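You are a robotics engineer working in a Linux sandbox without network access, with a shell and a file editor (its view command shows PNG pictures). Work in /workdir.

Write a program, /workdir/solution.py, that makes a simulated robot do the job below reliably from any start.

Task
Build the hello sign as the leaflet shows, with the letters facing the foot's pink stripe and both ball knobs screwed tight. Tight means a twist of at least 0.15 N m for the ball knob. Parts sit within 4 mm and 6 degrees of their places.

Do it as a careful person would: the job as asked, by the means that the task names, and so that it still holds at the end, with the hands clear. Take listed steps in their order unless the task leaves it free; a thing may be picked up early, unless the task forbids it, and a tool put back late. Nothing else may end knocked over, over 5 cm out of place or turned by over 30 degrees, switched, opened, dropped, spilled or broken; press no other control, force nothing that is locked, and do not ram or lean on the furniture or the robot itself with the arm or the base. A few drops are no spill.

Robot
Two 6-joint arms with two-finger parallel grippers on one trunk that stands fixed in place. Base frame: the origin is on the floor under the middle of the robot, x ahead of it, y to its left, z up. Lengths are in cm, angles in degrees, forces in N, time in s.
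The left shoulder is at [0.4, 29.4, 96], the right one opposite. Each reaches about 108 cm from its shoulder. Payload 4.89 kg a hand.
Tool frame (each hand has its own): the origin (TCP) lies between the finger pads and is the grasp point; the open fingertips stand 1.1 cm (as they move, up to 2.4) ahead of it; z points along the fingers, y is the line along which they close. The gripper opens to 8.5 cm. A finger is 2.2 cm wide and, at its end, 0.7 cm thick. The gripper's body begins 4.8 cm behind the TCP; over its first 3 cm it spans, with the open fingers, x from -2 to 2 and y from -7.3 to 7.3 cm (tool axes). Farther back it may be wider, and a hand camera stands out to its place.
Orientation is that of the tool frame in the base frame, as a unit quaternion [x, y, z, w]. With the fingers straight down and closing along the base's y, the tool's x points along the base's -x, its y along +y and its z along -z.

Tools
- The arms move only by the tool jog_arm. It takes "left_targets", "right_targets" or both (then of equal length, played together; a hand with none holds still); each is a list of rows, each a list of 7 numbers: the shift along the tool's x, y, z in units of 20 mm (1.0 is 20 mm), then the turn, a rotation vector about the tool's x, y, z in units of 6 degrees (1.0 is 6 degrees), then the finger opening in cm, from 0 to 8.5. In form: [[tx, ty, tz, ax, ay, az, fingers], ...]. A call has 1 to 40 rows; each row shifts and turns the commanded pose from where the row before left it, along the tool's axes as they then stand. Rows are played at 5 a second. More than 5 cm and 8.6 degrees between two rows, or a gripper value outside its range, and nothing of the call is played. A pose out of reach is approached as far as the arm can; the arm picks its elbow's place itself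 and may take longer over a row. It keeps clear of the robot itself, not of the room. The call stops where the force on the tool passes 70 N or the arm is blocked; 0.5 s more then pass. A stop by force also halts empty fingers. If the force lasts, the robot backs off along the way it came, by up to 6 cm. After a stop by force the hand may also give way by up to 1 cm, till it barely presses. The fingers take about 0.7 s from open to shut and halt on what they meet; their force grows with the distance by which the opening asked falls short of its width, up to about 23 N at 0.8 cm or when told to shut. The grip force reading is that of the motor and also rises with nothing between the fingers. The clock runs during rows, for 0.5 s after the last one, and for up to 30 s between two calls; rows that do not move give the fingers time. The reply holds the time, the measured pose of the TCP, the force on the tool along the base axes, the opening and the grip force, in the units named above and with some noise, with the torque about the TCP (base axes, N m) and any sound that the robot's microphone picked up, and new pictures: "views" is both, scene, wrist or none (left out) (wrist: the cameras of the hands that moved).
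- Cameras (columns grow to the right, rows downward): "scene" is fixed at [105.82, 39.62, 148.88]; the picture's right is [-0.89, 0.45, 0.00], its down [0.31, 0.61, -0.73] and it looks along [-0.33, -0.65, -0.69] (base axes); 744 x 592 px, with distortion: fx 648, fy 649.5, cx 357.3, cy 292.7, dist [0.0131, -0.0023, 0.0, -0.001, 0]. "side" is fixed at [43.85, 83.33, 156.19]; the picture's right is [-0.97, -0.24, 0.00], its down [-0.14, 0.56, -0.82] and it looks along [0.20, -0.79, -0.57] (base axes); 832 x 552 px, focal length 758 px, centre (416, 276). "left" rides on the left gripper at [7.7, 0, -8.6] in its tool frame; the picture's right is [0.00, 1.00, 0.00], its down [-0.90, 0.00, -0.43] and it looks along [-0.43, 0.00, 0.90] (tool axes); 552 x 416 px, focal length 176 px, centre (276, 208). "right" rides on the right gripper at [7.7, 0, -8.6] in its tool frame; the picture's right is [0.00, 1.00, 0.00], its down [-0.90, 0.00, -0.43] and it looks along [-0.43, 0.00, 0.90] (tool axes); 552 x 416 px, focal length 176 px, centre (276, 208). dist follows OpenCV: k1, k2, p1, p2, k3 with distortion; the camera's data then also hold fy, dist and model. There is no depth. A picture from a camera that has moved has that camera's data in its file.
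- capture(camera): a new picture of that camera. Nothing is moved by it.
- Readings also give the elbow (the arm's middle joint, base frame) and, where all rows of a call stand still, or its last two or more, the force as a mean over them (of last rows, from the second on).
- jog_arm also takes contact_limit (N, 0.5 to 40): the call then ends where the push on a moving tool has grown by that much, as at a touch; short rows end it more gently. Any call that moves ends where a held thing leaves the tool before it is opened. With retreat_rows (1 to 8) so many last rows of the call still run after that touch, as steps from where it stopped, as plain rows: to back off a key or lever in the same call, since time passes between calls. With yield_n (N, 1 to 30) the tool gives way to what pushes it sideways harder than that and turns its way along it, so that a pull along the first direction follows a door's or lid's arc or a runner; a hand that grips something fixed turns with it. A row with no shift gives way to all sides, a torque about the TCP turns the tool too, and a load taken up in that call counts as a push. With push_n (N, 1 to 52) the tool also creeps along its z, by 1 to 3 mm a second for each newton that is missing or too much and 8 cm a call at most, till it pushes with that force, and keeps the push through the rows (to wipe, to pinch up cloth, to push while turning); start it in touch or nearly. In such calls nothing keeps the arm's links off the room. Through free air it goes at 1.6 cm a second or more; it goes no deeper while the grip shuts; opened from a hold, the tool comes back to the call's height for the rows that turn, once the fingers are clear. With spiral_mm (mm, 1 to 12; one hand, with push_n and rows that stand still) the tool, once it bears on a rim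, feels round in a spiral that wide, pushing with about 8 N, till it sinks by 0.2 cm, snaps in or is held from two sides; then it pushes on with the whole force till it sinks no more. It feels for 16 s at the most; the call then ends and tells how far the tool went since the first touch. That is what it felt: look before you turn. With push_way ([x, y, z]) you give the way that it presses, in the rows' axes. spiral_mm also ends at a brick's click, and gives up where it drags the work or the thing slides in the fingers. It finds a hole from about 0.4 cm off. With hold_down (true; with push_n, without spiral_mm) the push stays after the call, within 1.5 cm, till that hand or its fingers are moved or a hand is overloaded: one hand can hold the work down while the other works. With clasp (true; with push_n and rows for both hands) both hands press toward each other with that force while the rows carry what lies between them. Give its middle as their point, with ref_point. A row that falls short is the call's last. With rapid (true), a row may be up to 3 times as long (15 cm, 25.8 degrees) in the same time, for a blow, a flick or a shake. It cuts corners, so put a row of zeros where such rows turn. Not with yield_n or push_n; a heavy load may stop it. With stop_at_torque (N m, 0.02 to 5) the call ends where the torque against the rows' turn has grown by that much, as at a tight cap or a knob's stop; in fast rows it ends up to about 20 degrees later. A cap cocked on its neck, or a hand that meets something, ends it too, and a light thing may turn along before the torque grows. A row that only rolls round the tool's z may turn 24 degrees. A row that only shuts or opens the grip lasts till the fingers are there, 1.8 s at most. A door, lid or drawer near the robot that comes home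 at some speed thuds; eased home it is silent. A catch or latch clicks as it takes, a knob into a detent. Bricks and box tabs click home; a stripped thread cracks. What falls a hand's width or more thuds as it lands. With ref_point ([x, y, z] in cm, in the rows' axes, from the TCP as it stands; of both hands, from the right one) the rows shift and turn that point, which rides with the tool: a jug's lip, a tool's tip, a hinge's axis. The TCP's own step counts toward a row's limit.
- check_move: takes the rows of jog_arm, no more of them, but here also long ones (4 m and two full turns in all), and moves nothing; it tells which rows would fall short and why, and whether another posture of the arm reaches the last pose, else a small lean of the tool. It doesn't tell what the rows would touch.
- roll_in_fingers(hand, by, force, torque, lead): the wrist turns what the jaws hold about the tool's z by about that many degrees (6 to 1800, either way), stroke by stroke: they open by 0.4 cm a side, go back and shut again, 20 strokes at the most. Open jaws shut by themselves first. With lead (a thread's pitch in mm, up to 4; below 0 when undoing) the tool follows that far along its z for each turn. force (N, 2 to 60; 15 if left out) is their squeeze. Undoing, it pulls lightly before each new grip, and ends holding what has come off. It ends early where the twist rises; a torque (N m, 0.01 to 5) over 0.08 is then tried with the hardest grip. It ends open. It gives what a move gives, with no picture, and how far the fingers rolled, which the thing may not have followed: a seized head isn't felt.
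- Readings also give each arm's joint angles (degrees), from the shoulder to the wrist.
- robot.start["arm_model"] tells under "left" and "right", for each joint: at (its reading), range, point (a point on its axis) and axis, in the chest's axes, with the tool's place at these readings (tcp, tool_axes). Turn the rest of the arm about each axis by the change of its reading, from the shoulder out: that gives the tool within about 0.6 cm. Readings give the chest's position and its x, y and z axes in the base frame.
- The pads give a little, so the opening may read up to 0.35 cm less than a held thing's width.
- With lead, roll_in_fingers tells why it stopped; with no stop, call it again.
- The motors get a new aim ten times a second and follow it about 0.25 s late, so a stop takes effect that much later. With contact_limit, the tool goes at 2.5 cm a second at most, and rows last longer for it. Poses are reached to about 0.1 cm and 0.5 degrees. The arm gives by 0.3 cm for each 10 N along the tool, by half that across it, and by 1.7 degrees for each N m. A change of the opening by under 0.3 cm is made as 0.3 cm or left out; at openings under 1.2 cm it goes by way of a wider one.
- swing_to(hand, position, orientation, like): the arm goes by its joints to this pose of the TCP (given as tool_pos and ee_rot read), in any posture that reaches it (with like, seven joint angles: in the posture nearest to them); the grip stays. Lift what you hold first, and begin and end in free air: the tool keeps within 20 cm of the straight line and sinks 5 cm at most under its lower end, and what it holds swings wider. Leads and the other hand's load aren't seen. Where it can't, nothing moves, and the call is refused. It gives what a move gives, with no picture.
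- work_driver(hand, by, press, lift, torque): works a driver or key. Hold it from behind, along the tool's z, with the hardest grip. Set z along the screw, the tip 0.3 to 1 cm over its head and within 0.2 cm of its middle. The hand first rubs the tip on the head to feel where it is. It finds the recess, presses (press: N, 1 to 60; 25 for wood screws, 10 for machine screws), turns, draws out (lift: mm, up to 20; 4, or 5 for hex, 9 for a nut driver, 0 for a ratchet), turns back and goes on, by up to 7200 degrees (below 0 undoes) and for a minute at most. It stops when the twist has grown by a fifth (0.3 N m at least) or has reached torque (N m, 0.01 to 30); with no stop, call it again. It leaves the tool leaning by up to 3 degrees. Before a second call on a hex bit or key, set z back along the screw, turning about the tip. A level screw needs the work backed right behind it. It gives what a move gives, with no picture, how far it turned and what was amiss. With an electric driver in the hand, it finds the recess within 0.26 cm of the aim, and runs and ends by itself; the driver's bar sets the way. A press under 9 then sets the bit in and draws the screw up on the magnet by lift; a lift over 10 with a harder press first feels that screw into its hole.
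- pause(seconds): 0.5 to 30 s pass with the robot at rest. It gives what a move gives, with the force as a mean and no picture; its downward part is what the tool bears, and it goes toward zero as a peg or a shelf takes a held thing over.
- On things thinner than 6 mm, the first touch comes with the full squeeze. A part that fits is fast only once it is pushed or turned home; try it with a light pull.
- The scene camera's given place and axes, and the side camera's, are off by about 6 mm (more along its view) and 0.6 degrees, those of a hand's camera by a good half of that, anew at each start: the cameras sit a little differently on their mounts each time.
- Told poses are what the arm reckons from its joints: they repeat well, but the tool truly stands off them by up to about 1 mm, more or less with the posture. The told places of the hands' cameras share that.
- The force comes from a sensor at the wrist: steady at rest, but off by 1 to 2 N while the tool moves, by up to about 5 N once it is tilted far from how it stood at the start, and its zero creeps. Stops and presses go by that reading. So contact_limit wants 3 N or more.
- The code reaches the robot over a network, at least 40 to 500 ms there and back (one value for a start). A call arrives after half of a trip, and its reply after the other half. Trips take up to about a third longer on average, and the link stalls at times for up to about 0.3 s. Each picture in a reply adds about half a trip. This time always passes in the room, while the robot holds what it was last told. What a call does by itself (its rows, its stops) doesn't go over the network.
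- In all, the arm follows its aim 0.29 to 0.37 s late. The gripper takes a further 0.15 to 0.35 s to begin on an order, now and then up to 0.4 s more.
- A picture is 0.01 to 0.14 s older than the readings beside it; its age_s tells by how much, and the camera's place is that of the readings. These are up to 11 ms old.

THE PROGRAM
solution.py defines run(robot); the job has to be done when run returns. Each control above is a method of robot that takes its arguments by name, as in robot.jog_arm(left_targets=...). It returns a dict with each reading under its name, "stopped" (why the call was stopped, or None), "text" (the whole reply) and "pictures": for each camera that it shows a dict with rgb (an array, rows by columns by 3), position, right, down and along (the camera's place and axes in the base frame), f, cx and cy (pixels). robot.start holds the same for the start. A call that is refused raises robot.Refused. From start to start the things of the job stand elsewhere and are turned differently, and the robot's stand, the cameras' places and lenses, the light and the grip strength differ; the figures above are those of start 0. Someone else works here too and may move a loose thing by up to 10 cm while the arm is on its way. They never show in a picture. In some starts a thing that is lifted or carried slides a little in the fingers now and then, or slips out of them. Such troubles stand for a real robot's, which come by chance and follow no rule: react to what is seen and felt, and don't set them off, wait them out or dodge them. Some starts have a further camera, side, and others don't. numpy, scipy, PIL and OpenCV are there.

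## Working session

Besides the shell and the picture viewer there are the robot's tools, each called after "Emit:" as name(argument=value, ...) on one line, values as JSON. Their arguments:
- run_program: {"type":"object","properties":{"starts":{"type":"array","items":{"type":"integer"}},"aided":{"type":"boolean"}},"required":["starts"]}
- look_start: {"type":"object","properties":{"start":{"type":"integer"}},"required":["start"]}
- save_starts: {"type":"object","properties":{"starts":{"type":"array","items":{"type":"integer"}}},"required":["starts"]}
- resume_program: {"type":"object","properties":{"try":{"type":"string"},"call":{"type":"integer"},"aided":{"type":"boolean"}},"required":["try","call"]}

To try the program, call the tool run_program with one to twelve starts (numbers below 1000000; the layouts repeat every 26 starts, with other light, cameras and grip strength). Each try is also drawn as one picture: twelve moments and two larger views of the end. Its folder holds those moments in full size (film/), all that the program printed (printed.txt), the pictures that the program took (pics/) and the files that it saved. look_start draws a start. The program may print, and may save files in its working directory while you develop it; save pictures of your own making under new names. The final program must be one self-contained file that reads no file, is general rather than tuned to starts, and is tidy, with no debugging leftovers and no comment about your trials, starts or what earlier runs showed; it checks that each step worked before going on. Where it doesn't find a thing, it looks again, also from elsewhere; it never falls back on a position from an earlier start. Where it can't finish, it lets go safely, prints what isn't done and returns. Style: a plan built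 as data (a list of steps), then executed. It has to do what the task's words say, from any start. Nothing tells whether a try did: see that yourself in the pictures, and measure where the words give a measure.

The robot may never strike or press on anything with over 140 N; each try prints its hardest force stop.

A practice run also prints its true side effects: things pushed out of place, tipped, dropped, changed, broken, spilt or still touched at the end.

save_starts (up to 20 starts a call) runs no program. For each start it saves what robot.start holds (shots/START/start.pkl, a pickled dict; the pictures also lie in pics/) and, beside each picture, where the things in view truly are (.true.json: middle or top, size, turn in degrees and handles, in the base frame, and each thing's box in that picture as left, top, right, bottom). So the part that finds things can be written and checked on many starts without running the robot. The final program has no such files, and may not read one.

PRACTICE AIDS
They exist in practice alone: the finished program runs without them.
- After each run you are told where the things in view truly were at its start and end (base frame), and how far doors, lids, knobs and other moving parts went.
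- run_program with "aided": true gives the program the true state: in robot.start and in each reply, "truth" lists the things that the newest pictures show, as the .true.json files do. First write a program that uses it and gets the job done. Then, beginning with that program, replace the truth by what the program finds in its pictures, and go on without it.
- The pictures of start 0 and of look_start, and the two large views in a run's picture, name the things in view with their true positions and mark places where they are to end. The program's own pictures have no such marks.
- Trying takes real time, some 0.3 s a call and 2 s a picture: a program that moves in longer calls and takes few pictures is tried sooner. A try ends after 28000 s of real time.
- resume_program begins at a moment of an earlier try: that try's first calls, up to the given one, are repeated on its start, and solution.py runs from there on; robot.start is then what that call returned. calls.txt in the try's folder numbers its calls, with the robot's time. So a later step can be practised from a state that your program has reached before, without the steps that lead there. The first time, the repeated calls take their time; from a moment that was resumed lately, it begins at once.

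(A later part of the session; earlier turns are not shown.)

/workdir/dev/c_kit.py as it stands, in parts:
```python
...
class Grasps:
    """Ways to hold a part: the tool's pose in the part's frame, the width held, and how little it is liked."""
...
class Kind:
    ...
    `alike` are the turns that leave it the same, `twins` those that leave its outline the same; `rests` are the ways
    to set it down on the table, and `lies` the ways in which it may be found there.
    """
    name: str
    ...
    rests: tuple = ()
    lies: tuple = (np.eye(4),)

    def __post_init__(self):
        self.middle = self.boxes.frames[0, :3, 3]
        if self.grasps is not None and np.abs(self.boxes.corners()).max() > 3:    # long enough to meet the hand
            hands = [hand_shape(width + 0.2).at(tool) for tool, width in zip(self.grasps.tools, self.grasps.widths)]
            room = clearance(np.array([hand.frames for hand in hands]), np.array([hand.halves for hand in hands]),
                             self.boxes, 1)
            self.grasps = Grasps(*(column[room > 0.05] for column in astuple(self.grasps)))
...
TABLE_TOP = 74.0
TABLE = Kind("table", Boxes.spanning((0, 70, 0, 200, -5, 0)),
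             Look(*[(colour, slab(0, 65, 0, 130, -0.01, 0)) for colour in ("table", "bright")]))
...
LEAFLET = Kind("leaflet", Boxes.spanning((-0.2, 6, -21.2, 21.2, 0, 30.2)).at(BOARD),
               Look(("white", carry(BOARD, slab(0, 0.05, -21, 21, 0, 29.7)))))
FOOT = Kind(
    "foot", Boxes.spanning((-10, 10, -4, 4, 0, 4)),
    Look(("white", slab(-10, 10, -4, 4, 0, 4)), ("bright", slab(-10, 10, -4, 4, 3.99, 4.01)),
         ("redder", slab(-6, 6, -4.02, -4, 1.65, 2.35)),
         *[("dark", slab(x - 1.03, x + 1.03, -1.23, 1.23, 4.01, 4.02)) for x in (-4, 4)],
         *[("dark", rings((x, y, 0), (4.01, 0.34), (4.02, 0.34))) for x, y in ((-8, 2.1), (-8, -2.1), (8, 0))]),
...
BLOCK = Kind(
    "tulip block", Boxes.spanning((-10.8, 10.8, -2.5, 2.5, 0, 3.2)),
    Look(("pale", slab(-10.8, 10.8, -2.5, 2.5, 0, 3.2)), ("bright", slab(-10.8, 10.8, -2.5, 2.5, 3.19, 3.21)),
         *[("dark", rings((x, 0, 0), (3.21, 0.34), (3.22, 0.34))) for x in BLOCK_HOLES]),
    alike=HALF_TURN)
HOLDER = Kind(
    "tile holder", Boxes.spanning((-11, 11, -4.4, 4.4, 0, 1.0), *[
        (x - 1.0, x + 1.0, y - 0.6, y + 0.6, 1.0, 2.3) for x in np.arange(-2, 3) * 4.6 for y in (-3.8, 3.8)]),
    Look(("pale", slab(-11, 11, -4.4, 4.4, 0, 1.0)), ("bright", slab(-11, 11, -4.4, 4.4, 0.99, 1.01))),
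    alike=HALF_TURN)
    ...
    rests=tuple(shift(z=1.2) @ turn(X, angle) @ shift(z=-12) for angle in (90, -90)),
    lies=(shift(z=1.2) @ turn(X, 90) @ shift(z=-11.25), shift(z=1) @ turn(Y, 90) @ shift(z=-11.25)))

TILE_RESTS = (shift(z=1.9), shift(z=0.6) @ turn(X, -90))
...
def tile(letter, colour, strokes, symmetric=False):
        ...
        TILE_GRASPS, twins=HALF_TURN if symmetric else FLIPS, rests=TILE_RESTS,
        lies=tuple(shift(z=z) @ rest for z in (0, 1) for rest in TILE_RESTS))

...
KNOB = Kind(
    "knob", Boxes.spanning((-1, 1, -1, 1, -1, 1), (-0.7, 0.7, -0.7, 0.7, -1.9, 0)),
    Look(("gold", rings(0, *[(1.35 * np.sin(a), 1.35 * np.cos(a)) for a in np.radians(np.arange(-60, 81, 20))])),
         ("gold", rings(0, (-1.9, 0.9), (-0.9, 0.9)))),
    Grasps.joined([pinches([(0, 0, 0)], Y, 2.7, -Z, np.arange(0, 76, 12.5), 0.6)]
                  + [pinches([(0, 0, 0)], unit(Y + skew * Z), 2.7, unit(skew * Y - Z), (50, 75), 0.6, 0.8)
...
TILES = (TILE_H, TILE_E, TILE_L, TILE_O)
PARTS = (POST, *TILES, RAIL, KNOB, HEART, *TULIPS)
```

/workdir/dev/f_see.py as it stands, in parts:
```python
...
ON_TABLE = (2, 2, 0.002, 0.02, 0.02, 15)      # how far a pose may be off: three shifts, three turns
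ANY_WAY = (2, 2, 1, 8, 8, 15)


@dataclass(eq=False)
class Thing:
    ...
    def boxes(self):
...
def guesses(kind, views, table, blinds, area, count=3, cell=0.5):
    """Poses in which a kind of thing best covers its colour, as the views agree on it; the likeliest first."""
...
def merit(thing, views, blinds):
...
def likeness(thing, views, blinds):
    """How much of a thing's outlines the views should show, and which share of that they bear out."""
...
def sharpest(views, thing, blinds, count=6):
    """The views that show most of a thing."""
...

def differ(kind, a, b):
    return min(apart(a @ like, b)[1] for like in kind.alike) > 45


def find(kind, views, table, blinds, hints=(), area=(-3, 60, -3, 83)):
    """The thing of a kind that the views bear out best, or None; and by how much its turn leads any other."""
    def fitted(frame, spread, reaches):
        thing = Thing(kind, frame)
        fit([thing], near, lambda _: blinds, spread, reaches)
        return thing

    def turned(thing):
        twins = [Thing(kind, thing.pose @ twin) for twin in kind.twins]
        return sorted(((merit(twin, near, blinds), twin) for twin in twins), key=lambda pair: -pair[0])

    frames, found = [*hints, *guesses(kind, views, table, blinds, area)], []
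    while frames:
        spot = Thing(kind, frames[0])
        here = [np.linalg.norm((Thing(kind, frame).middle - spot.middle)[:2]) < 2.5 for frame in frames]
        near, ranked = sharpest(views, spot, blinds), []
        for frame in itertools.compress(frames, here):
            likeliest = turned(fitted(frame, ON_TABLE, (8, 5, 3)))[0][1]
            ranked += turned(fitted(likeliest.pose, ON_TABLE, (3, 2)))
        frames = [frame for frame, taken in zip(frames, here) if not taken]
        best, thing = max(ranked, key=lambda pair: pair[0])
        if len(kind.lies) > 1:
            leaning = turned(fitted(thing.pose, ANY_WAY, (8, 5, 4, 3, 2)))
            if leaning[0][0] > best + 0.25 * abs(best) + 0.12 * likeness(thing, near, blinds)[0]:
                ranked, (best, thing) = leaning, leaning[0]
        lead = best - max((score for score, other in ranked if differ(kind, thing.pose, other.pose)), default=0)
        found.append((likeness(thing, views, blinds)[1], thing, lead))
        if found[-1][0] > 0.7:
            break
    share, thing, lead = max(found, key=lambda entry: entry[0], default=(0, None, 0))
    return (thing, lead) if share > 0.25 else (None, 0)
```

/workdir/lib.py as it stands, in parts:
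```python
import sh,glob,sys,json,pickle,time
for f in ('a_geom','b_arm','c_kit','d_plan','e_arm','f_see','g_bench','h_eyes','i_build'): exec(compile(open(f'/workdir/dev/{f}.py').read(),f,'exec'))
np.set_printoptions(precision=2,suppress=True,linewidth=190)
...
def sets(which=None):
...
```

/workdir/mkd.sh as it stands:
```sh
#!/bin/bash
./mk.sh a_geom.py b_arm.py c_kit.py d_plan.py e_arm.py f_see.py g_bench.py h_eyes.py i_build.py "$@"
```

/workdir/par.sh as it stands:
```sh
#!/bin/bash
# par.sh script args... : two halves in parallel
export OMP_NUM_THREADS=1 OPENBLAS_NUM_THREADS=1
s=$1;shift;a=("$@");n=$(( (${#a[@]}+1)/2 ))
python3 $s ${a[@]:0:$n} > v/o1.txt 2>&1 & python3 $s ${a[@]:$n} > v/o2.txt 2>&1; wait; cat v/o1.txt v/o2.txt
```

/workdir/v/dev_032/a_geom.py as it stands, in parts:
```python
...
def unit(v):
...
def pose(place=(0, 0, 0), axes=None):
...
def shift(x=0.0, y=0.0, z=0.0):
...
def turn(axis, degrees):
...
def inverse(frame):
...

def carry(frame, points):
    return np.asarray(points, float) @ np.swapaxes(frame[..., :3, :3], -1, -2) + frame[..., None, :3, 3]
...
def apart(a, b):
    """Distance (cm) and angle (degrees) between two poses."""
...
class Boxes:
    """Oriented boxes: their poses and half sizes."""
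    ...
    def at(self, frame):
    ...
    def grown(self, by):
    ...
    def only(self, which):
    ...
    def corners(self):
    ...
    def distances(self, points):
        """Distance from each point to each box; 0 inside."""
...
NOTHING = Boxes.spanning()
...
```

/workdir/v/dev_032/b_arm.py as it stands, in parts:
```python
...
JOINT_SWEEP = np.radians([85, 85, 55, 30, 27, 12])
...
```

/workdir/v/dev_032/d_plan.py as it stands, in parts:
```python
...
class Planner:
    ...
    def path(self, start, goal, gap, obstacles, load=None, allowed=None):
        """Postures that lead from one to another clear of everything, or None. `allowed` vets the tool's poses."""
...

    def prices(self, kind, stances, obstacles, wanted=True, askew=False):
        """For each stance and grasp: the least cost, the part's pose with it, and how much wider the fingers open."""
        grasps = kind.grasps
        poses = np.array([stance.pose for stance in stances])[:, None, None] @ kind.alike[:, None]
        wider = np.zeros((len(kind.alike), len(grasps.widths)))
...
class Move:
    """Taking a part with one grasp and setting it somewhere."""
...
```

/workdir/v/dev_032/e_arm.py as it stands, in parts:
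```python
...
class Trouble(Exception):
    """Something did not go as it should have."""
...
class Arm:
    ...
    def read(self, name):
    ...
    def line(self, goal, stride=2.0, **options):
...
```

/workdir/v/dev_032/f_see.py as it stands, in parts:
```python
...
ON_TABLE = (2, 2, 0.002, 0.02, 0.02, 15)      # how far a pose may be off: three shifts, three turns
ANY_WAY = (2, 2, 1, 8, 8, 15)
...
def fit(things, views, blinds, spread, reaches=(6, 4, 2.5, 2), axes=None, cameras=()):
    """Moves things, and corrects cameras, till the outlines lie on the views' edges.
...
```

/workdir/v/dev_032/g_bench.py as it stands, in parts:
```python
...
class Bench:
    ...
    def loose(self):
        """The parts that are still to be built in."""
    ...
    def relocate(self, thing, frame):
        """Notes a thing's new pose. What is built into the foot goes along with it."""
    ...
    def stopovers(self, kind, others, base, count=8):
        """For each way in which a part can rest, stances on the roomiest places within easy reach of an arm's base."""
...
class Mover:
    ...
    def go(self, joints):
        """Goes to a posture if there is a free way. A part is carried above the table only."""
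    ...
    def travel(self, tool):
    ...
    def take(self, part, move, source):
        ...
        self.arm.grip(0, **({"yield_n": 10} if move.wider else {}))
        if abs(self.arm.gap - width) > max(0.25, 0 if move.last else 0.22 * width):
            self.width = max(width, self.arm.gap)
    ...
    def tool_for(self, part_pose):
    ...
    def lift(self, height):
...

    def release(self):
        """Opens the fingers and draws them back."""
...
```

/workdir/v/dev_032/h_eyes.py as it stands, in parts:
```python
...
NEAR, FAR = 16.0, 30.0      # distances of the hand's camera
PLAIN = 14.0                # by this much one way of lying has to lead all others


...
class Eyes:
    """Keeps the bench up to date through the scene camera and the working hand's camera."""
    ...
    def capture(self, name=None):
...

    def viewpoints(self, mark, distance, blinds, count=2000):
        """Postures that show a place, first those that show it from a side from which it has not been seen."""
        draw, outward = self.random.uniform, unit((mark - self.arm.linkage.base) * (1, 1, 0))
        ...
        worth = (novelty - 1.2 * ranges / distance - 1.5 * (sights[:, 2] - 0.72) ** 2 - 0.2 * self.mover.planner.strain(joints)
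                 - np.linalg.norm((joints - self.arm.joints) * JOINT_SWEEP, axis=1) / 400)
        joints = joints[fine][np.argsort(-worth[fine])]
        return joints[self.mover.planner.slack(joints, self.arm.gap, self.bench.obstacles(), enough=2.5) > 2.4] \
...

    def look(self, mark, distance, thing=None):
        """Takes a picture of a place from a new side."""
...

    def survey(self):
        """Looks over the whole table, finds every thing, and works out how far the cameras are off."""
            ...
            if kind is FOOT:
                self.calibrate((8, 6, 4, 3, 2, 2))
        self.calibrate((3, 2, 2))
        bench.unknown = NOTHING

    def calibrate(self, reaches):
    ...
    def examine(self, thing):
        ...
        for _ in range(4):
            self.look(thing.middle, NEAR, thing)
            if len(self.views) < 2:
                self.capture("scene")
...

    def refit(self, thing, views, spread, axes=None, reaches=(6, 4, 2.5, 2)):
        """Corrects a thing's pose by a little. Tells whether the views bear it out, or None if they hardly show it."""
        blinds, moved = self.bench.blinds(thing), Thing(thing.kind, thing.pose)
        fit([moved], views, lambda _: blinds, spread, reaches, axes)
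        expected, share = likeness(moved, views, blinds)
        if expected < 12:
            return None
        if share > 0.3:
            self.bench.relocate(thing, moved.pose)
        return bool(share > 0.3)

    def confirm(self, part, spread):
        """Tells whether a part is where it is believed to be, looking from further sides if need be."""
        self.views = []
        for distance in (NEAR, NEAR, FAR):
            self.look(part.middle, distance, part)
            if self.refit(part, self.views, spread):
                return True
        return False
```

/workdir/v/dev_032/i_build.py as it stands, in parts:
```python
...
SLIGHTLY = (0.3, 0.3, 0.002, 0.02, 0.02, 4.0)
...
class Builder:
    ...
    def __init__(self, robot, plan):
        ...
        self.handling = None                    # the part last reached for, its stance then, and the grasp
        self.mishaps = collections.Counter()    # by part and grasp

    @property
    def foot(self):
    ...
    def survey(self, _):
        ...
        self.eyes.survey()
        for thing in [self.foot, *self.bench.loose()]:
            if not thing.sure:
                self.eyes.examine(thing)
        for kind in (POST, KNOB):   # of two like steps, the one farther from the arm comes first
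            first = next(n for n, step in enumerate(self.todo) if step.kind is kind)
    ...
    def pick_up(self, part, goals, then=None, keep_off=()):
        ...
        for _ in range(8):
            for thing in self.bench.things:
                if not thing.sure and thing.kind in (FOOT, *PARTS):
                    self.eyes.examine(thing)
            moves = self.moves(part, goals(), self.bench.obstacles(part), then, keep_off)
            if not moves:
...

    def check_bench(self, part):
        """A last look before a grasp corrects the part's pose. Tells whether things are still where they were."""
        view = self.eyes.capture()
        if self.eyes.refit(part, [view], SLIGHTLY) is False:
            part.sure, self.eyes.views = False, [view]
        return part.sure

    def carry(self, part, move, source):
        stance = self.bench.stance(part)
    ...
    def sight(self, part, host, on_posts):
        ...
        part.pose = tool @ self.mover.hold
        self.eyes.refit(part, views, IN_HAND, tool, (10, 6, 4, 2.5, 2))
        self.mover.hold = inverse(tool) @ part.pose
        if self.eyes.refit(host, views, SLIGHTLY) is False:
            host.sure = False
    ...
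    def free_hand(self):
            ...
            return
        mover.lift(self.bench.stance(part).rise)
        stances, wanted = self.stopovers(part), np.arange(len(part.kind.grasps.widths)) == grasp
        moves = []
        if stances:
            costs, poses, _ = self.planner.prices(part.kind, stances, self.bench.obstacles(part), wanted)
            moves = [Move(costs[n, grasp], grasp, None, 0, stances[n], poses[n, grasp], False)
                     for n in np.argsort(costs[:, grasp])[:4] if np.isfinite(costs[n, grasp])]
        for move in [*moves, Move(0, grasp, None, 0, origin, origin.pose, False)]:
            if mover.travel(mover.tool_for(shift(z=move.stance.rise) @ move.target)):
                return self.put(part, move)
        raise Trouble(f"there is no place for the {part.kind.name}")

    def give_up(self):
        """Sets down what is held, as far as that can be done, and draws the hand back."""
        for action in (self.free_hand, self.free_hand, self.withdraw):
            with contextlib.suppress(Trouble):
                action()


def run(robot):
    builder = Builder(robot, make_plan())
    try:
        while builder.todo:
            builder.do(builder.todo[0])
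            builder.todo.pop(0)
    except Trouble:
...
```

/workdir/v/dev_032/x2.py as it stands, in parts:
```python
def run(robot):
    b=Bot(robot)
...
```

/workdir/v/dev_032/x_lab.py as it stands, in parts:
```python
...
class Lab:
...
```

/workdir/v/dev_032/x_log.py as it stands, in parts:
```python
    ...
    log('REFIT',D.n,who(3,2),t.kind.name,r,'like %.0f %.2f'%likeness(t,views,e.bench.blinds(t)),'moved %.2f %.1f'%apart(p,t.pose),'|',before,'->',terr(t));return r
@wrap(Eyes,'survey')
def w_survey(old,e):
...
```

```bash
cd /workdir; cat > ed.py <<'E'
def sub(f,a,b,c=1):
    f='/workdir/dev/'+f+'.py';s=open(f).read();assert a in s,(f,a);assert c==0 or s.count(a)==1,('many',f,a);open(f,'w').write(s.replace(a,b))
def cut(f,a,b,new):
    f='/workdir/dev/'+f+'.py';s=open(f).read();i=s.index(a);j=s.index(b,i+1) if b else len(s);open(f,'w').write(s[:i]+new+s[j:])
E
python3 - <<'E'
from ed import *
f='c_kit'
sub(f,'''    to set it down on the table, and `lies` the ways in which it may be found there.
''','''    to set it down on the table, and `lies` the ways in which it may be found there. `telltale` is the place that tells
    the twins apart, and `face` the side from which that is seen best.
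''')
sub(f,'''    lies: tuple = (np.eye(4),)

    def __post_init__(self):
        self.middle = self.boxes.frames[0, :3, 3]
''','''    lies: tuple = (np.eye(4),)
    telltale: tuple = None
    face: tuple = (0, 0, 0)

    def __post_init__(self):
        self.middle = self.boxes.frames[0, :3, 3]
        self.telltale = self.middle if self.telltale is None else self.telltale
''')
sub(f,'''    lies=(shift(z=1.2) @ turn(X, 90) @ shift(z=-11.25), shift(z=1) @ turn(Y, 90) @ shift(z=-11.25)))''','''    lies=(shift(z=1.2) @ turn(X, 90) @ shift(z=-11.25), shift(z=1) @ turn(Y, 90) @ shift(z=-11.25)),
    telltale=(-0.35, 0, 23), face=(0, 0, 0.4))''')
sub(f,'''for rest in TILE_RESTS))''','''for rest in TILE_RESTS), face=(0, -1, 0))''')
f='f_see'
sub(f,'''ANY_WAY = (2, 2, 1, 8, 8, 15)
''','''ANY_WAY = (2, 2, 1, 8, 8, 15)
PLAIN = 14.0                                  # by this much one way of lying has to lead all others
''')
cut(f,'def differ(kind',None,'''def differ(kind, a, b):
    return min(apart(a @ like, b)[1] for like in kind.alike) > 45


def ways(thing, views, blinds):
    """The thing in each turn that has the same outline, with its merit; the likeliest first."""
    twins = [Thing(thing.kind, thing.pose @ twin) for twin in thing.kind.twins]
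    on_its_head = [thing.kind in TILES and twin.pose[2, 2] < -0.5 for twin in twins]
    merits = [merit(twin, views, blinds) - 1.5 * PLAIN * odd for twin, odd in zip(twins, on_its_head)]
    return sorted(zip(merits, twins), key=lambda pair: -pair[0])


def overlaps(thing, others):
    """Whether much of a thing would be inside of others."""
    body = thing.boxes.only([0])
    return (others.distances(body.grown(-0.4 * body.halves).corners()).min(1, initial=1) < 0.05).mean() > 0.2


def find(kind, views, table, blinds, hints=(), area=(-3, 60, -3, 83)):
    """The thing of a kind that the views bear out best, or None; and by how much its turn leads any other."""
    def fitted(frame, spread, reaches):
        thing = Thing(kind, frame)
        fit([thing], near, lambda _: blinds, spread, reaches)
        return ways(thing, near, blinds)

    frames, found = [*hints, *guesses(kind, views, table, blinds, area)], []
    while frames:
        spot = Thing(kind, frames[0])
        here = [np.linalg.norm((Thing(kind, frame).middle - spot.middle)[:2]) < 2.5 for frame in frames]
        near, ranked = sharpest(views, spot, blinds), []
        for frame in itertools.compress(frames, here):
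            ranked += fitted(fitted(frame, ON_TABLE, (8, 5, 3))[0][1].pose, ON_TABLE, (3, 2))
        frames = [frame for frame, taken in zip(frames, here) if not taken]
        best, thing = max(ranked, key=lambda pair: pair[0])
        if len(kind.lies) > 1:
            leaning = fitted(thing.pose, ANY_WAY, (8, 5, 4, 3, 2))
            if leaning[0][0] > best + 0.25 * abs(best) + 0.12 * likeness(thing, near, blinds)[0]:
                ranked, (best, thing) = leaning, leaning[0]
        lead = best - max((score for score, other in ranked if differ(kind, thing.pose, other.pose)), default=0)
        found.append((0 if overlaps(thing, blinds) else likeness(thing, views, blinds)[1], thing, lead))
        if found[-1][0] > 0.7:
            break
    share, thing, lead = max(found, key=lambda entry: entry[0], default=(0, None, 0))
    return (thing, lead) if share > 0.25 else (None, 0)
''')
f='h_eyes'
sub(f,'''PLAIN = 14.0                # by this much one way of lying has to lead all others
''','')
sub(f,'''    def viewpoints(self, mark, distance, blinds, count=2000):
        """Postures that show a place, first those that show it from a side from which it has not been seen."""''','''    def viewpoints(self, mark, distance, blinds, face, count=2000):
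        """Postures that show a place; first those from a new side, and those that show a face or else its back."""''')
sub(f,'''                 - np.linalg.norm((joints - self.arm.joints) * JOINT_SWEEP, axis=1) / 400)''','''                 - np.linalg.norm((joints - self.arm.joints) * JOINT_SWEEP, axis=1) / 400
                 + np.maximum(1.6 * sights @ face, -1.2 * sights @ face))''')
cut(f,'    def look(self','    def survey','''    def look(self, mark, distance, thing=None, face=(0, 0, 0)):
        """Takes a picture of a place from a new side."""
        for farther in (1, 1.6):
            blinds = self.bench.blinds(thing).grown(-0.3)
            blinds = blinds.only(blinds.distances(mark) > 0)
            if any(self.mover.go(joints) for joints in self.viewpoints(mark, farther * distance, blinds, face)[:4]):
                break
        return self.capture()

    def look_at(self, thing, distance):
        return self.look(carry(thing.pose, [thing.kind.telltale])[0], distance, thing, thing.pose[:3, :3] @ thing.kind.face)

''')
sub(f,'''                self.calibrate((8, 6, 4, 3, 2, 2))
''','''                self.calibrate((8, 6, 4, 3, 2, 2))
                self.search(thing)
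''')
sub(f,'''            self.look(thing.middle, NEAR, thing)
            if len''','''            self.look_at(thing, NEAR)
            if len''')
sub(f,'''            self.look(part.middle, distance, part)''','''            self.look_at(part, distance)''')
E
cat > t35.py <<'E'
exec(open('lib.py').read())
import types
for n,V,b in sets([int(a) for a in sys.argv[1:]]):
    truth=b.things;V=V[:12];t0=time.time()
    e=Eyes.__new__(Eyes);e.bench=b;e.cameras={k:v.camera for v in V for k in [v.focal[0]>300]};good={k:c.error for k,c in e.cameras.items()}
    for c in e.cameras.values():c.error=np.zeros(6)
    k=[0];info={}
    def look(*a):
        e.views=list(V);k[0]+=1
        if k[0]>9:raise Trouble('missing')
    e.look=look;e.capture=lambda *a:None
    _find=globals().setdefault('_f0',find)
    def find(kind,views,*a):
        t,l=_f0(kind,views,*a)
        if t:info[t.pose.tobytes()]=l;t.l=l
        info['last']=(l,likeness(t,views,a[1])[1] if t else 0);return t,l
    def search(thing):
        if not e.spot(thing):print(n,'NONE',thing.kind.name);thing.pose=shift(z=-100)
        thing.info=info['last']
    e.search=search;e.survey();out=[]
    for t in b.things[1:]:
        o=min([x for x in truth if x.kind is t.kind],key=lambda x:np.linalg.norm(x.middle-t.middle));d=t.middle-o.middle
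        a=min(apart(t.pose@l,o.pose)[1] for l in t.kind.alike);bad=np.abs(d).max()>.35 or a>8
        out.append(f"{t.kind.name.replace('letter ','')[:6]}:{t.info[0]:.0f}/{t.info[1]:.2f}"+(f" **{d} {a:.0f}**" if bad else ''))
    print(n,'%.0fs'%(time.time()-t0),' '.join(out),flush=True)
E
./par.sh t35.py 3 {26..37}
```

```text
26 25s foot:126/0.86 red tu:20/0.45 purple:23/0.47 yellow:64/0.64 tulip :232/0.68 tile h:420/0.71 heart:1/0.41 **[-0.06 -0.76  0.04] 1** H:67/0.90 E:24/0.83 L:27/0.87 O:28/0.75 L:21/0.94 post:7/0.91 post:23/0.72 rail:140/0.93 knob:26/0.81 knob:8/0.69 **[-0.03  0.09  0.52] 18**
27 23s foot:93/0.83 red tu:29/0.50 purple:52/0.63 yellow:66/0.68 tulip :240/0.70 tile h:385/0.69 heart:7/0.55 H:69/0.88 E:21/0.88 L:69/0.92 O:41/0.70 L:19/0.86 post:6/0.83 post:4/0.78 **[ 0.25 -0.24 -0.27] 15** rail:103/0.80 knob:41/0.86 knob:27/0.74
28 23s foot:113/0.90 red tu:11/0.41 purple:22/0.45 yellow:67/0.62 tulip :317/0.73 tile h:373/0.67 heart:5/0.65 H:65/0.88 E:24/0.75 L:22/0.88 O:65/0.85 **[0.04 0.04 0.02] 16** L:31/0.87 post:23/0.88 post:15/0.92 rail:189/0.96 knob:18/0.78 knob:9/0.86 **[-0.25 -0.08  0.05] 45**
29 26s foot:107/0.81 red tu:23/0.47 purple:14/0.42 yellow:43/0.54 tulip :155/0.56 tile h:225/0.56 heart:12/0.79 H:56/0.68 E:21/0.86 L:21/0.98 O:51/0.58 L:25/0.85 **[-24.08  18.    -0.04] 75** post:3/0.89 post:0/0.68 **[ 0.6  -1.36 -0.41] 180** rail:189/0.66 knob:34/0.82 knob:24/0.75
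30 23s foot:95/0.79 red tu:29/0.51 purple:21/0.47 yellow:59/0.62 tulip :290/0.74 tile h:242/0.58 heart:8/0.60 H:26/0.78 E:26/0.77 L:20/0.85 O:35/0.70 L:6/0.75 post:4/0.75 post:17/0.66 rail:126/0.84 knob:26/0.79 knob:16/0.80 **[ 0.38 -0.36 -0.02] 70**
31 23s foot:107/0.79 red tu:9/0.41 purple:17/0.46 yellow:67/0.64 tulip :330/0.80 tile h:398/0.65 heart:7/0.78 H:76/0.84 E:22/0.86 L:31/0.83 O:41/0.57 L:36/0.81 post:7/0.94 post:20/0.88 rail:150/0.96 knob:32/0.82 knob:4/0.82
3 25s foot:107/0.73 red tu:15/0.41 purple:-2/0.34 yellow:24/0.42 tulip :183/0.58 tile h:207/0.50 heart:24/0.75 H:42/0.68 E:25/0.70 L:21/0.68 O:54/0.57 L:31/0.58 post:7/0.72 post:3/0.94 rail:84/0.53 knob:14/0.78 knob:10/0.75
32 25s foot:83/0.78 red tu:18/0.44 purple:13/0.42 yellow:61/0.61 tulip :291/0.74 tile h:384/0.69 heart:11/0.61 H:34/0.87 E:27/0.78 L:28/0.80 O:51/0.87 L:25/0.83 post:6/0.88 post:20/0.74 rail:194/0.89 knob:25/0.85 knob:30/0.82
33 27s foot:82/0.86 red tu:32/0.53 purple:38/0.58 yellow:65/0.66 tulip :244/0.68 tile h:377/0.66 heart:3/0.51 **[-0.19  0.62  0.03] 2** H:59/0.87 E:21/0.91 L:24/0.91 O:63/0.75 L:38/0.92 post:5/0.90 post:1/0.72 **[ 0.33 -0.2  -0.2 ] 180** rail:132/0.92 knob:16/0.76 knob:2/0.63 **[-7.07 -4.36 -0.04] 25**
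34 24s foot:85/0.80 red tu:32/0.53 purple:7/0.39 yellow:62/0.60 tulip :343/0.79 tile h:293/0.62 heart:10/0.74 H:48/0.93 E:48/0.95 L:3/0.87 O:56/0.70 L:28/0.95 post:20/0.86 post:20/0.73 rail:112/0.91 knob:18/0.82 knob:38/0.85
35 24s foot:86/0.84 red tu:22/0.47 purple:19/0.44 yellow:57/0.60 tulip :277/0.69 tile h:257/0.58 heart:11/0.64 H:73/0.70 E:23/0.76 L:20/0.82 O:48/0.77 **[ 0.24  0.29 -0.35] 1** L:16/0.71 post:5/0.88 post:12/0.74 rail:129/0.94 knob:30/0.79 knob:12/0.70 **[0.36 0.11 0.64] 51**
36 22s foot:104/0.81 red tu:30/0.50 purple:18/0.44 yellow:66/0.62 tulip :306/0.71 tile h:417/0.68 heart:12/0.78 H:11/0.75 E:23/0.91 L:43/0.84 O:95/0.77 **[-0.05 -0.09 -0.  ] 180** L:4/0.83 post:16/0.92 post:8/0.95 rail:128/0.93 knob:6/0.72 **[-6.27 10.85  0.53] 91** knob:17/0.83
37 23s foot:61/0.77 red tu:7/0.38 purple:-3/0.33 yellow:37/0.51 tulip :150/0.60 tile h:187/0.54 heart:3/0.60 H:7/0.61 E:23/0.70 L:22/0.76 O:9/0.58 L:19/0.72 post:5/0.75 post:6/0.69 rail:187/0.87 knob:15/0.74 knob:0/0.60 **[ 0.48 -0.67 -0.02] 148**
```

```bash
cd /workdir; cat > t36.py <<'E'
exec(open('lib.py').read())
import collections
R=collections.defaultdict(list)
for n,V,b in sets():
    for t in b.things[1:]:
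        bl=b.blinds(t)
        for v in V:
            e,s=likeness(t,[v],bl)
            o=Thing(t.kind,shift(*(4*unit(np.random.normal(size=2))))@t.pose);e2,s2=likeness(o,[v],bl)
            R[t.kind.name,v.focal[0]>300].append((e,s,e2,s2))
for k,L in sorted(R.items()):
    L=np.array(L);a=L[L[:,0]>15,1];c=L[L[:,2]>15,3]
    print(k,len(a),'/',len(L),'true pct',np.percentile(a,[0,2,10,50]) if len(a) else '','moved pct',np.percentile(c,[50,75,90,98]) if len(c) else '')
E
python3 t36.py
```

```text
('foot', np.False_) 123 / 136 true pct [0.01 0.46 0.64 0.81] moved pct [-0.01  0.05  0.16  0.36]
('foot', np.True_) 15 / 15 true pct [0.19 0.21 0.4  0.82] moved pct [-0.    0.01  0.11  0.17]
('heart', np.False_) 4 / 136 true pct [0.7  0.7  0.71 0.78] moved pct [0.   0.   0.   0.02]
('heart', np.True_) 5 / 15 true pct [0.53 0.54 0.57 0.72] moved pct [0. 0. 0. 0.]
('knob', np.False_) 106 / 272 true pct [0.33 0.42 0.55 0.75] moved pct [0. 0. 0. 0.]
('knob', np.True_) 19 / 30 true pct [0.08 0.09 0.44 0.72] moved pct [0. 0. 0. 0.]
('letter E', np.False_) 96 / 136 true pct [0.27 0.33 0.6  0.82] moved pct [-0.    0.01  0.04  0.16]
('letter E', np.True_) 15 / 15 true pct [-0.12  0.1   0.7   0.81] moved pct [0.   0.01 0.06 0.12]
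('letter H', np.False_) 104 / 136 true pct [0.35 0.44 0.58 0.79] moved pct [-0.    0.01  0.09  0.24]
('letter H', np.True_) 14 / 15 true pct [-0.03  0.13  0.6   0.78] moved pct [-0.01  0.06  0.08  0.11]
('letter L', np.False_) 185 / 272 true pct [0.36 0.52 0.67 0.84] moved pct [-0.    0.02  0.16  0.32]
('letter L', np.True_) 28 / 30 true pct [0.02 0.16 0.69 0.87] moved pct [-0.    0.01  0.04  0.05]
('letter O', np.False_) 91 / 136 true pct [0.07 0.33 0.49 0.65] moved pct [0.   0.02 0.06 0.16]
('letter O', np.True_) 13 / 15 true pct [-0.31 -0.17  0.31  0.65] moved pct [0.   0.03 0.08 0.13]
('post', np.False_) 210 / 272 true pct [0.25 0.44 0.59 0.82] moved pct [-0.01  0.03  0.35  0.6 ]
('post', np.True_) 28 / 30 true pct [0.02 0.11 0.3  0.83] moved pct [-0.    0.09  0.19  0.28]
('purple tulip', np.False_) 30 / 136 true pct [0.28 0.31 0.57 0.7 ] moved pct [-0.    0.    0.    0.03]
('purple tulip', np.True_) 13 / 15 true pct [-0.    0.15  0.65  0.74] moved pct [-0.   -0.    0.02  0.07]
('rail', np.False_) 90 / 136 true pct [0.31 0.41 0.57 0.88] moved pct [-0.04  0.    0.15  0.49]
('rail', np.True_) 15 / 15 true pct [0.23 0.23 0.37 0.8 ] moved pct [-0.    0.05  0.32  0.41]
('red tulip', np.False_) 29 / 136 true pct [0.38 0.38 0.48 0.61] moved pct [-0.    0.    0.02  0.09]
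('red tulip', np.True_) 11 / 15 true pct [-0.    0.12  0.62  0.7 ] moved pct [-0.    0.02  0.29  0.32]
('tile holder', np.False_) 125 / 136 true pct [0.41 0.47 0.53 0.66] moved pct [0.02 0.06 0.12 0.27]
('tile holder', np.True_) 14 / 15 true pct [0.28 0.3  0.39 0.6 ] moved pct [0.03 0.05 0.18 0.31]
('tulip block', np.False_) 106 / 136 true pct [0.24 0.39 0.5  0.69] moved pct [-0.04  0.03  0.07  0.22]
('tulip block', np.True_) 14 / 15 true pct [0.07 0.2  0.61 0.85] moved pct [-0.04  0.01  0.04  0.1 ]
('yellow tulip', np.False_) 74 / 136 true pct [0.42 0.43 0.56 0.76] moved pct [-0.    0.    0.    0.09]
('yellow tulip', np.True_) 14 / 15 true pct [0.01 0.13 0.49 0.73] moved pct [-0.01  0.    0.    0.04]
```

```bash
cd /workdir; python3 - <<'E'
from ed import *
f='h_eyes'
cut(f,'    def refit(self',None,'''    def refit(self, thing, views, spread, axes=None, reaches=(6, 4, 2.5, 2)):
        """Corrects a thing's pose by a little. Tells whether the views bear it out, or None if they hardly show it."""
        blinds, moved = self.bench.blinds(thing), Thing(thing.kind, thing.pose)
        fit([moved], views, lambda _: blinds, spread, reaches, axes)
        expected, share = likeness(moved, views, blinds)
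        if expected < 12:
            return None
        best, twin = ways(moved, views, blinds)[0]
        turned = differ(thing.kind, twin.pose, moved.pose) and best > merit(moved, views, blinds) + PLAIN
        if share > 0.3 or turned:
            self.bench.relocate(thing, twin.pose if turned else moved.pose)
        return bool(share > 0.3 and not turned)

    def glance(self):
        """Takes a picture with each camera, and doubts every thing that they should show but do not."""
        views = [self.capture(), self.capture("scene")]
        for thing in self.bench.things:
            if thing.kind is not LEAFLET and thing is not self.mover.part and not thing.seated:
                expected, share = likeness(thing, views, self.bench.blinds(thing))
                if expected > 15 and share < 0.12:
                    thing.sure, self.views = False, list(views)
        return views

    def catch_up(self):
        """Examines every thing that is in doubt."""
        for thing in self.bench.things:
            if not thing.sure and thing.kind is not LEAFLET:
                self.examine(thing)

    def confirm(self, part, spread):
        """Tells whether a part is where it is believed to be, looking from further sides if need be."""
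        self.views, believed = [], part.pose
        for distance in (NEAR, NEAR, FAR):
            part.pose = believed
            self.look_at(part, distance)
            if self.refit(part, self.views, spread):
                return True
        return False
''')
f='d_plan'
sub(f,'''    def prices(self, kind, stances, obstacles, wanted=True, askew=False):''','''    def prices(self, kind, stances, obstacles, wanted=True, askew=False, grasps=None):''')
sub(f,'''        grasps = kind.grasps
        poses = np.array([stance''','''        grasps = grasps or kind.grasps
        poses = np.array([stance''')
f='g_bench'
sub(f,'''        if abs(self.arm.gap - width) > max(0.25, 0 if move.last else 0.22 * width):''','''        if abs(self.arm.gap - width) > (0.7 if part.kind is KNOB and not move.last else 0.27):''')
sub(f,'''    def release(self):''','''    def let_go(self):
        """Lowers what is held till it rests on something, and opens the fingers."""
        if self.holding:
            lowest = self.part.kind.boxes.at(self.arm.tool @ self.hold).corners()[:, 2].min()
            self.arm.line(shift(z=TABLE_TOP - 0.3 - lowest) @ self.arm.tool, 0.5, contact_limit=4)
            self.release()

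    def release(self):''')
f='i_build'
sub(f,'''        for thing in [self.foot, *self.bench.loose()]:
            if not thing.sure:
                self.eyes.examine(thing)
''','''        self.eyes.catch_up()
''')
sub(f,'''            for thing in self.bench.things:
                if not thing.sure and thing.kind in (FOOT, *PARTS):
                    self.eyes.examine(thing)
''','''            self.eyes.catch_up()
''')
cut(f,'    def check_bench','    def carry','''    def check_bench(self, part):
        """A last look before a grasp corrects the part's pose. Tells whether things are still where they were."""
        views = self.eyes.glance()
        if self.eyes.refit(part, views, SLIGHTLY) is False:
            part.sure, self.eyes.views = False, views
        return all(thing.sure or thing.kind is LEAFLET for thing in self.bench.things)

''')
sub(f,'''        self.eyes.refit(part, views, IN_HAND, tool, (10, 6, 4, 2.5, 2))
        self.mover.hold = inverse(tool) @ part.pose
''','''        held_right = self.eyes.refit(part, views, IN_HAND, tool, (10, 6, 4, 2.5, 2))
        self.mover.hold = inverse(tool) @ part.pose
        if held_right is False and self.doubts[part] < 2:
            self.doubts[part] += 1
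            raise Trouble(f"the {part.kind.name} does not sit in the fingers as it should")
''')
sub(f,'''        self.mishaps = collections.Counter()    # by part and grasp
''','''        self.mishaps = collections.Counter()    # by part and grasp
        self.doubts = collections.Counter()     # by part: how often it looked wrong in the fingers
''')
cut(f,'        mover.lift(self.bench.stance(part).rise)','def run(robot)','''        mover.lift(self.bench.stance(part).rise)
        obstacles, here = self.bench.obstacles(part), part.pose[:2, 3]
        held = Grasps(inverse(mover.hold)[None], part.kind.grasps.widths[[grasp]], np.zeros(1))
        stances = [stance for stance in self.stopovers(part)
                   if stance.host is None or np.linalg.norm(stance.pose[:2, 3] - here) > 1.5]
        moves = []
        if stances:
            costs, poses, _ = self.planner.prices(part.kind, stances, obstacles, grasps=held)
            moves = [Move(cost + 5 * bool(stance.host), grasp, None, 0, stance, target, False)
                     for cost, stance, target in zip(costs[:, 0], stances, poses[:, 0]) if np.isfinite(cost)]
        for move in [*sorted(moves, key=lambda move: move.cost)[:4], Move(0, grasp, None, 0, origin, origin.pose, False)]:
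            if mover.travel(mover.tool_for(shift(z=move.stance.rise) @ move.target)):
                self.put(part, move)
                part.sure = False
                return
        raise Trouble(f"there is no place for the {part.kind.name}")

    def give_up(self):
        """Sets down what is held and draws the hand back."""
        for action in (self.free_hand, self.mover.let_go, self.withdraw):
            with contextlib.suppress(Trouble):
                action()


''')
f='x_log'
sub(f,'''@wrap(Eyes,'survey')''','''@wrap(Eyes,'glance')
def w_glance(old,e):
    r=old(e);u=[t.kind.name for t in e.bench.things if not t.sure and t.kind is not LEAFLET]
    if u:log('DOUBT',D.n,u)
    return r
@wrap(Eyes,'survey')''')
E
cat mock.py; cat mk.sh
```

```text
exec(open('lib.py').read())
import types,traceback,os
W=pickle.load(open('v/worlds.pkl','rb'))
KINDS={k.name:k for k in (*PARTS,FOOT,BLOCK,HOLDER,LEAFLET)}
VERB=int(os.environ.get('V',0))
class Refused(Exception):pass
class Fake:
    Refused=Refused
    def __init__(s,i):
        s.start=pickle.load(open(f'/workdir/shots/{i}/start.pkl','rb'));s.r=dict(s.start);s.calls=s.rows=s.pics=0;s.b=None;s.log=[]
        s.L={h:Linkage(h,s.start) for h in('left','right')}
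    def jog_arm(s,views=None,**kw):
        h='left' if 'left_targets' in kw else 'right';rows=kw[h+'_targets'];s.calls+=1;s.rows+=len(rows)
        T=pose(s.r[h+'_tool_pos'],Rotation.from_quat(s.r[h+'_ee_rot']).as_matrix());q0=np.delete(s.r[h+'_joint angles'],2)
        assert 1<=len(rows)<=40
        for r in rows:
            assert np.linalg.norm(r[:3])*2<=5 and np.linalg.norm(r[3:6])*6<=8.6,r
            T=twisted(T,np.r_[2*np.array(r[:3]),np.radians(6*np.array(r[3:6]))]);q,ok=s.L[h].solve(T)
            if np.abs(q-q0).max()>40:print('JUMP',q0,q)
            if not ok and (np.maximum(JOINT_LOW-q,q-JOINT_HIGH).max()>2):print('OUT',q)
            q0=q
        g=rows[-1][6]
        if g==0:g=s.b.mover.width or 0
        s.r['stopped']=None
        s.r=dict(s.r);s.r.update({h+'_tool_pos':T[:3,3],h+'_ee_rot':Rotation.from_matrix(T[:3,:3]).as_quat(),h+'_joint angles':np.insert(q,2,0),h+'_finger_gap':g,'stopped':None})
        return s.r
    def pause(s,**kw):return s.r
    def roll_in_fingers(s,**kw):
        s.r=dict(s.r,stopped='the twist at the wrist rose to the torque asked for');return s.r
def capture(e,name=None):
    e.arm.robot.pics+=1;v=types.SimpleNamespace(frame=e.arm.tool@CAMERA_IN_TOOL if name is None else pose((105,39,148)));e.views.append(v);return v
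Eyes.capture=capture
Eyes.refit=lambda *a,**k:True
def spot(e,t):t.sure=True;return True
Eyes.spot=spot
def survey(e):
    for p in SURVEY:e.look(e.bench.place(*p),FAR)
    e.bench.things=[Thing(KINDS[n],P,True) for n,P in W[e.arm.robot.i][1]];e.bench.unknown=NOTHING;e.arm.robot.world=e.bench
Eyes.survey=survey
_pick=Builder.pick_up
def pick(b,part,goals,then=None,keep_off=()):
    t=time.process_time();m=_pick(b,part,goals,then,keep_off)
    g=part.kind.grasps;sl=lambda P:round(np.degrees(np.arccos(min(1,-(P@g.tools[m.grasp])[2,2]))))
    n=part.kind.name.replace('letter ','').replace(' tulip','')
    b.arm.robot.log.append(n+('' if m.last else '~' if then is None else '^'))
    if VERB:print(f'  {part.kind.name:14} last {m.last} aside {then is not None} cost {m.cost:.1f} w {g.widths[m.grasp]} slants {sl(m.source)} {sl(m.target)} wider {m.wider} to',(inverse(b.bench.table.pose)@m.target)[:3,3],f'{time.process_time()-t:.1f}s')
    return m
Builder.pick_up=pick
_init=Builder.__init__
def init(b,robot,plan):robot.b=b;_init(b,robot,plan)
Builder.do=lambda b,step:getattr(b,step.action)(step)
Builder.give_up=lambda b:traceback.print_exc(0)
Builder.__init__=init
if __name__=='__main__':
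  for i in map(int,sys.argv[1:]):
    r=Fake(i);r.i=i;find_table=lambda v:Thing(TABLE,W[i][0]);t=time.process_time();err=''
    try:run(r)
    except BaseException as e:err=repr(e)+(traceback.format_exc() if not isinstance(e,(Trouble,SystemExit)) else '')
    print(i,f'{time.process_time()-t:.0f}s calls {r.calls} rows {r.rows} pics {r.pics}',' '.join(r.log),err,flush=True)
#!/bin/bash
cd /workdir/dev; cat "$@" > ../solution.py
```

```bash
cd /workdir; cat > mkr.py <<'E'
import sys,glob,pickle,base64,os
run=glob.glob(f'/workdir/runs/{int(sys.argv[1]):03d}_start{sys.argv[2]}')[0];S=pickle.load(open(f'{run}/state{sys.argv[3]}.pkl','rb'))
st=pickle.load(open(run+'/start.pkl','rb'));S['model']=st['arm_model']
open('dev/x_resume.py','w').write('''
import base64
S=pickle.loads(base64.b64decode(%r))
KINDS={k.name:k for k in (*PARTS,FOOT,BLOCK,HOLDER,LEAFLET)}
find_table=lambda v:Thing(TABLE,S['table'])
first_views=lambda *a:None
@wrap(Builder,'__init__')
def w_resume(old,b,robot,plan):
    robot.start=dict(robot.start,arm_model=S['model']);old(b,robot,plan);D.n=%s
    b.bench.things=[Thing(KINDS[k],P,s,z) for k,P,s,z in S['things']];b.bench.unknown=NOTHING;b.bench.idle_arm=Boxes(*S['idle'])
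    for k,e in S['errors'].items():b.eyes.cameras[k].error=e
    left=list(plan);b.todo=[]
    for title,i in S['todo'][::-1]:
        s=next(s for s in left[::-1] if s.title==title);left.remove(s);b.todo.insert(0,s)
        if i is not None:b.part_for[s]=b.bench.things[i]
'''%(base64.b64encode(pickle.dumps(S)),sys.argv[3]))
os.system('./mkd.sh x_log.py x_resume.py');print(os.path.basename(run))
E
python3 mock.py 0; ./mkd.sh x_log.py
```

```text
0 25s calls 26 rows 315 pics 11  AttributeError("'types.SimpleNamespace' object has no attribute 'shows'")Traceback (most recent call last):
  File "/workdir/mock.py", line 57, in <module>
    try:run(r)
        ~~~^^^
  File "i_build", line 373, in run
  File "/workdir/mock.py", line 51, in <lambda>
    Builder.do=lambda b,step:getattr(b,step.action)(step)
                             ~~~~~~~~~~~~~~~~~~~~~~^^^^^^
  File "i_build", line 254, in build_in
  File "i_build", line 178, in bring
  File "/workdir/mock.py", line 42, in pick
    t=time.process_time();m=_pick(b,part,goals,then,keep_off)
                            ~~~~~^^^^^^^^^^^^^^^^^^^^^^^^^^^^
  File "i_build", line 190, in pick_up
  File "i_build", line 228, in clear_way
  File "i_build", line 173, in put_aside
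  File "/workdir/mock.py", line 42, in pick
    t=time.process_time();m=_pick(b,part,goals,then,keep_off)
                            ~~~~~^^^^^^^^^^^^^^^^^^^^^^^^^^^^
  File "i_build", line 196, in pick_up
  File "i_build", line 208, in check_bench
  File "h_eyes", line 144, in glance
  File "f_see", line 289, in likeness
  File "f_see", line 207, in agreement
  File "f_see", line 115, in __init__
AttributeError: 'types.SimpleNamespace' object has no attribute 'shows'
```

```bash
cd /workdir; sed -i 's/^Eyes.refit=lambda \*a,\*\*k:True/Eyes.refit=lambda *a,**k:True\nEyes.glance=lambda e:[e.capture(),e.capture("scene")]/' mock.py; python3 mock.py 0; ./mkd.sh x_log.py
```

```text
0 66s calls 378 rows 2599 pics 107 L^ post~ post post~ post O L L E~ E H rail knob~ knob knob~ knob red^ purple^ heart yellow red purple~ purple 
```

Emit:
run_program(starts=[3,0], aided=true)

```text
start 3: the program ran to its end; ended at 1610 s after 721 calls; force stops 0; side effects: none; picture: runs/033_start3/film.png
truly, at the start (base frame, cm): sign foot middle [74.8, -33.7, 76.0], turned -102.0 degrees; grooved post middle [89.6, -18.6, 75.2], turned 177.0 degrees; grooved post middle [90.6, -51.2, 75.2], turned -6.0 degrees; letter tile middle [84.5, -38.4, 75.9], turned -101.0 degrees; letter tile middle [74.8, 6.2, 75.9], turned 24.0 degrees; letter tile middle [98.9, -11.7, 75.9], turned 101.0 degrees; letter tile middle [66.0, -23.2, 75.9], turned -99.0 degrees; letter tile middle [77.3, -17.1, 75.9], turned -176.0 degrees; top rail middle [57.6, -41.4, 74.6], turned 93.0 degrees; heart topper middle [64.0, -58.7, 78.3], turned -90.0 degrees; wooden tulip middle [64.1, -53.1, 82.3], turned -90.0 degrees; wooden tulip middle [64.0, -42.0, 79.8], turned -90.0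 degrees; wooden tulip middle [63.9, -47.7, 81.1], turned -90.0 degrees; ball knob middle [60.0, -24.4, 75.3], turned 146.0 degrees; ball knob middle [72.3, -53.0, 75.3], turned 147.0 degrees; tile holder middle [72.5, -9.0, 75.1], turned -90.0 degrees
truly, at the end (base frame, cm): sign foot middle [74.8, -33.7, 76.0], turned -102.0 degrees; grooved post middle [75.6, -29.8, 87.0], turned -102.0 degrees; grooved post middle [74.0, -37.5, 87.0], turned 77.0 degrees; letter tile middle [74.7, -33.6, 79.9], turned -102.0 degrees; letter tile middle [74.7, -33.6, 87.5], turned -101.0 degrees; letter tile middle [74.7, -33.6, 83.7], turned -101.0 degrees; letter tile middle [74.7, -33.6, 91.3], turned -101.0 degrees; letter tile middle [74.7, -33.6, 95.1], turned -101.0 degrees; top rail middle [74.9, -33.7, 97.7], turned 79.0 degrees; heart topper middle [74.8, -33.7, 99.5], turned -101.0 degrees; wooden tulip middle [73.9, 3.7, 74.8], turned 89.0 degrees; wooden tulip middle [61.1, -36.1, 74.9], turned 141.0 degrees; wooden tulip middle [64.0, -47.7, 81.1], turned -90.0 degrees; ball knob middle [75.7, -29.5, 99.9], turned 171.0 degrees; ball knob middle [74.0, -37.8, 99.9], turned -136.0 degrees
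Trouble while trying to slide in the letter O: the letter O does not sit in the fingers as it should.
Trouble while trying to screw on the left knob: stopped in row 6 (right hand): the held thing left the tool; the commanded pose is now the measured one.
Trouble while trying to plug in the yellow tulip: the yellow tulip does not go home.
Trouble while trying to plug in the yellow tulip: the yellow tulip does not go home.
Trouble while trying to plug in the yellow tulip: something is in the way under the yellow tulip.
Trouble while trying to plug in the yellow tulip: something is in the way under the yellow tulip.
Trouble while trying to plug in the yellow tulip: something is in the way under the yellow tulip.
Trouble while trying to plug in the yellow tulip: something is in the way under the yellow tulip.
Not done: plug in the yellow tulip; plug in the red tulip; plug in the purple tulip; draw the hand back

start 0: the program ran to its end; ended at 878 s after 467 calls; force stops 0; side effects: none; picture: runs/033_start0/film.png
truly, at the start (base frame, cm): sign foot middle [81.0, -16.6, 76.0], turned 12.0 degrees; grooved post middle [94.7, -9.1, 75.2], turned 179.0 degrees; grooved post middle [95.5, -41.9, 75.2], turned 0.0 degrees; letter tile middle [64.5, -18.0, 75.9], turned 99.0 degrees; letter tile middle [67.3, -27.7, 75.9], turned 105.0 degrees; letter tile middle [91.1, -3.5, 75.9], turned 89.0 degrees; letter tile middle [80.2, -28.1, 75.9], turned -84.0 degrees; letter tile middle [74.1, 12.6, 75.9], turned 170.0 degrees; top rail middle [86.7, -31.2, 74.6], turned 79.0 degrees; heart topper middle [68.5, -52.1, 78.3], turned -82.0 degrees; wooden tulip middle [67.9, -46.5, 82.3], turned -82.0 degrees; wooden tulip middle [66.3, -35.6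, 79.8], turned -82.0 degrees; wooden tulip middle [67.0, -41.1, 81.1], turned -82.0 degrees; ball knob middle [78.0, -48.2, 75.3], turned 141.0 degrees; ball knob middle [76.3, -39.8, 75.3], turned -51.0 degrees; tile holder middle [77.5, -4.0, 75.1], turned -90.0 degrees
truly, at the end (base frame, cm): sign foot middle [81.0, -16.6, 76.0], turned 12.0 degrees; grooved post middle [84.9, -15.8, 87.0], turned -168.0 degrees; grooved post middle [77.1, -17.4, 87.0], turned 12.0 degrees; letter tile middle [81.0, -16.7, 79.9], turned 12.0 degrees; letter tile middle [81.1, -16.7, 87.5], turned 11.0 degrees; letter tile middle [81.0, -16.7, 83.7], turned 12.0 degrees; letter tile middle [81.1, -16.7, 91.3], turned 11.0 degrees; letter tile middle [79.5, 17.1, 74.7], turned -109.0 degrees; top rail middle [86.7, -31.2, 74.6], turned 79.0 degrees; heart topper middle [68.5, -52.1, 78.3], turned -82.0 degrees; wooden tulip middle [67.9, -46.5, 82.3], turned -82.0 degrees; wooden tulip middle [66.3, -35.6, 79.8], turned -82.0 degrees; wooden tulip middle [67.0, -41.1, 81.1], turned -82.0 degrees; ball knob middle [75.7, -49.8, 75.3], turned -151.0 degrees; ball knob middle [74.7, -42.3, 75.3], turned -122.0 degrees
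Trouble while trying to plug in the right post: the post does not find its way in.
Trouble while trying to slide in the letter E: stopped in row 5 (right hand): the held thing left the tool; the commanded pose is now the measured one.
Trouble while trying to slide in the letter H: stopped in row 6 (right hand): the held thing left the tool; the commanded pose is now the measured one.
Trouble while trying to slide in the letter H: stopped in row 8 (right hand): the held thing left the tool; the commanded pose is now the measured one.
Trouble while trying to slide in the letter H: the hand cannot get at the letter H.
Trouble while trying to slide in the letter H: the hand cannot get at the letter H.
Trouble while trying to slide in the letter H: the hand cannot get at the letter H.
Trouble while trying to slide in the letter H: the hand cannot get at the letter H.
Not done: slide in the letter H; put on the top rail; screw on the right knob; screw on the left knob; plug in the heart; plug in the yellow tulip; plug in the red tulip; plug in the purple tulip; draw the hand back
```

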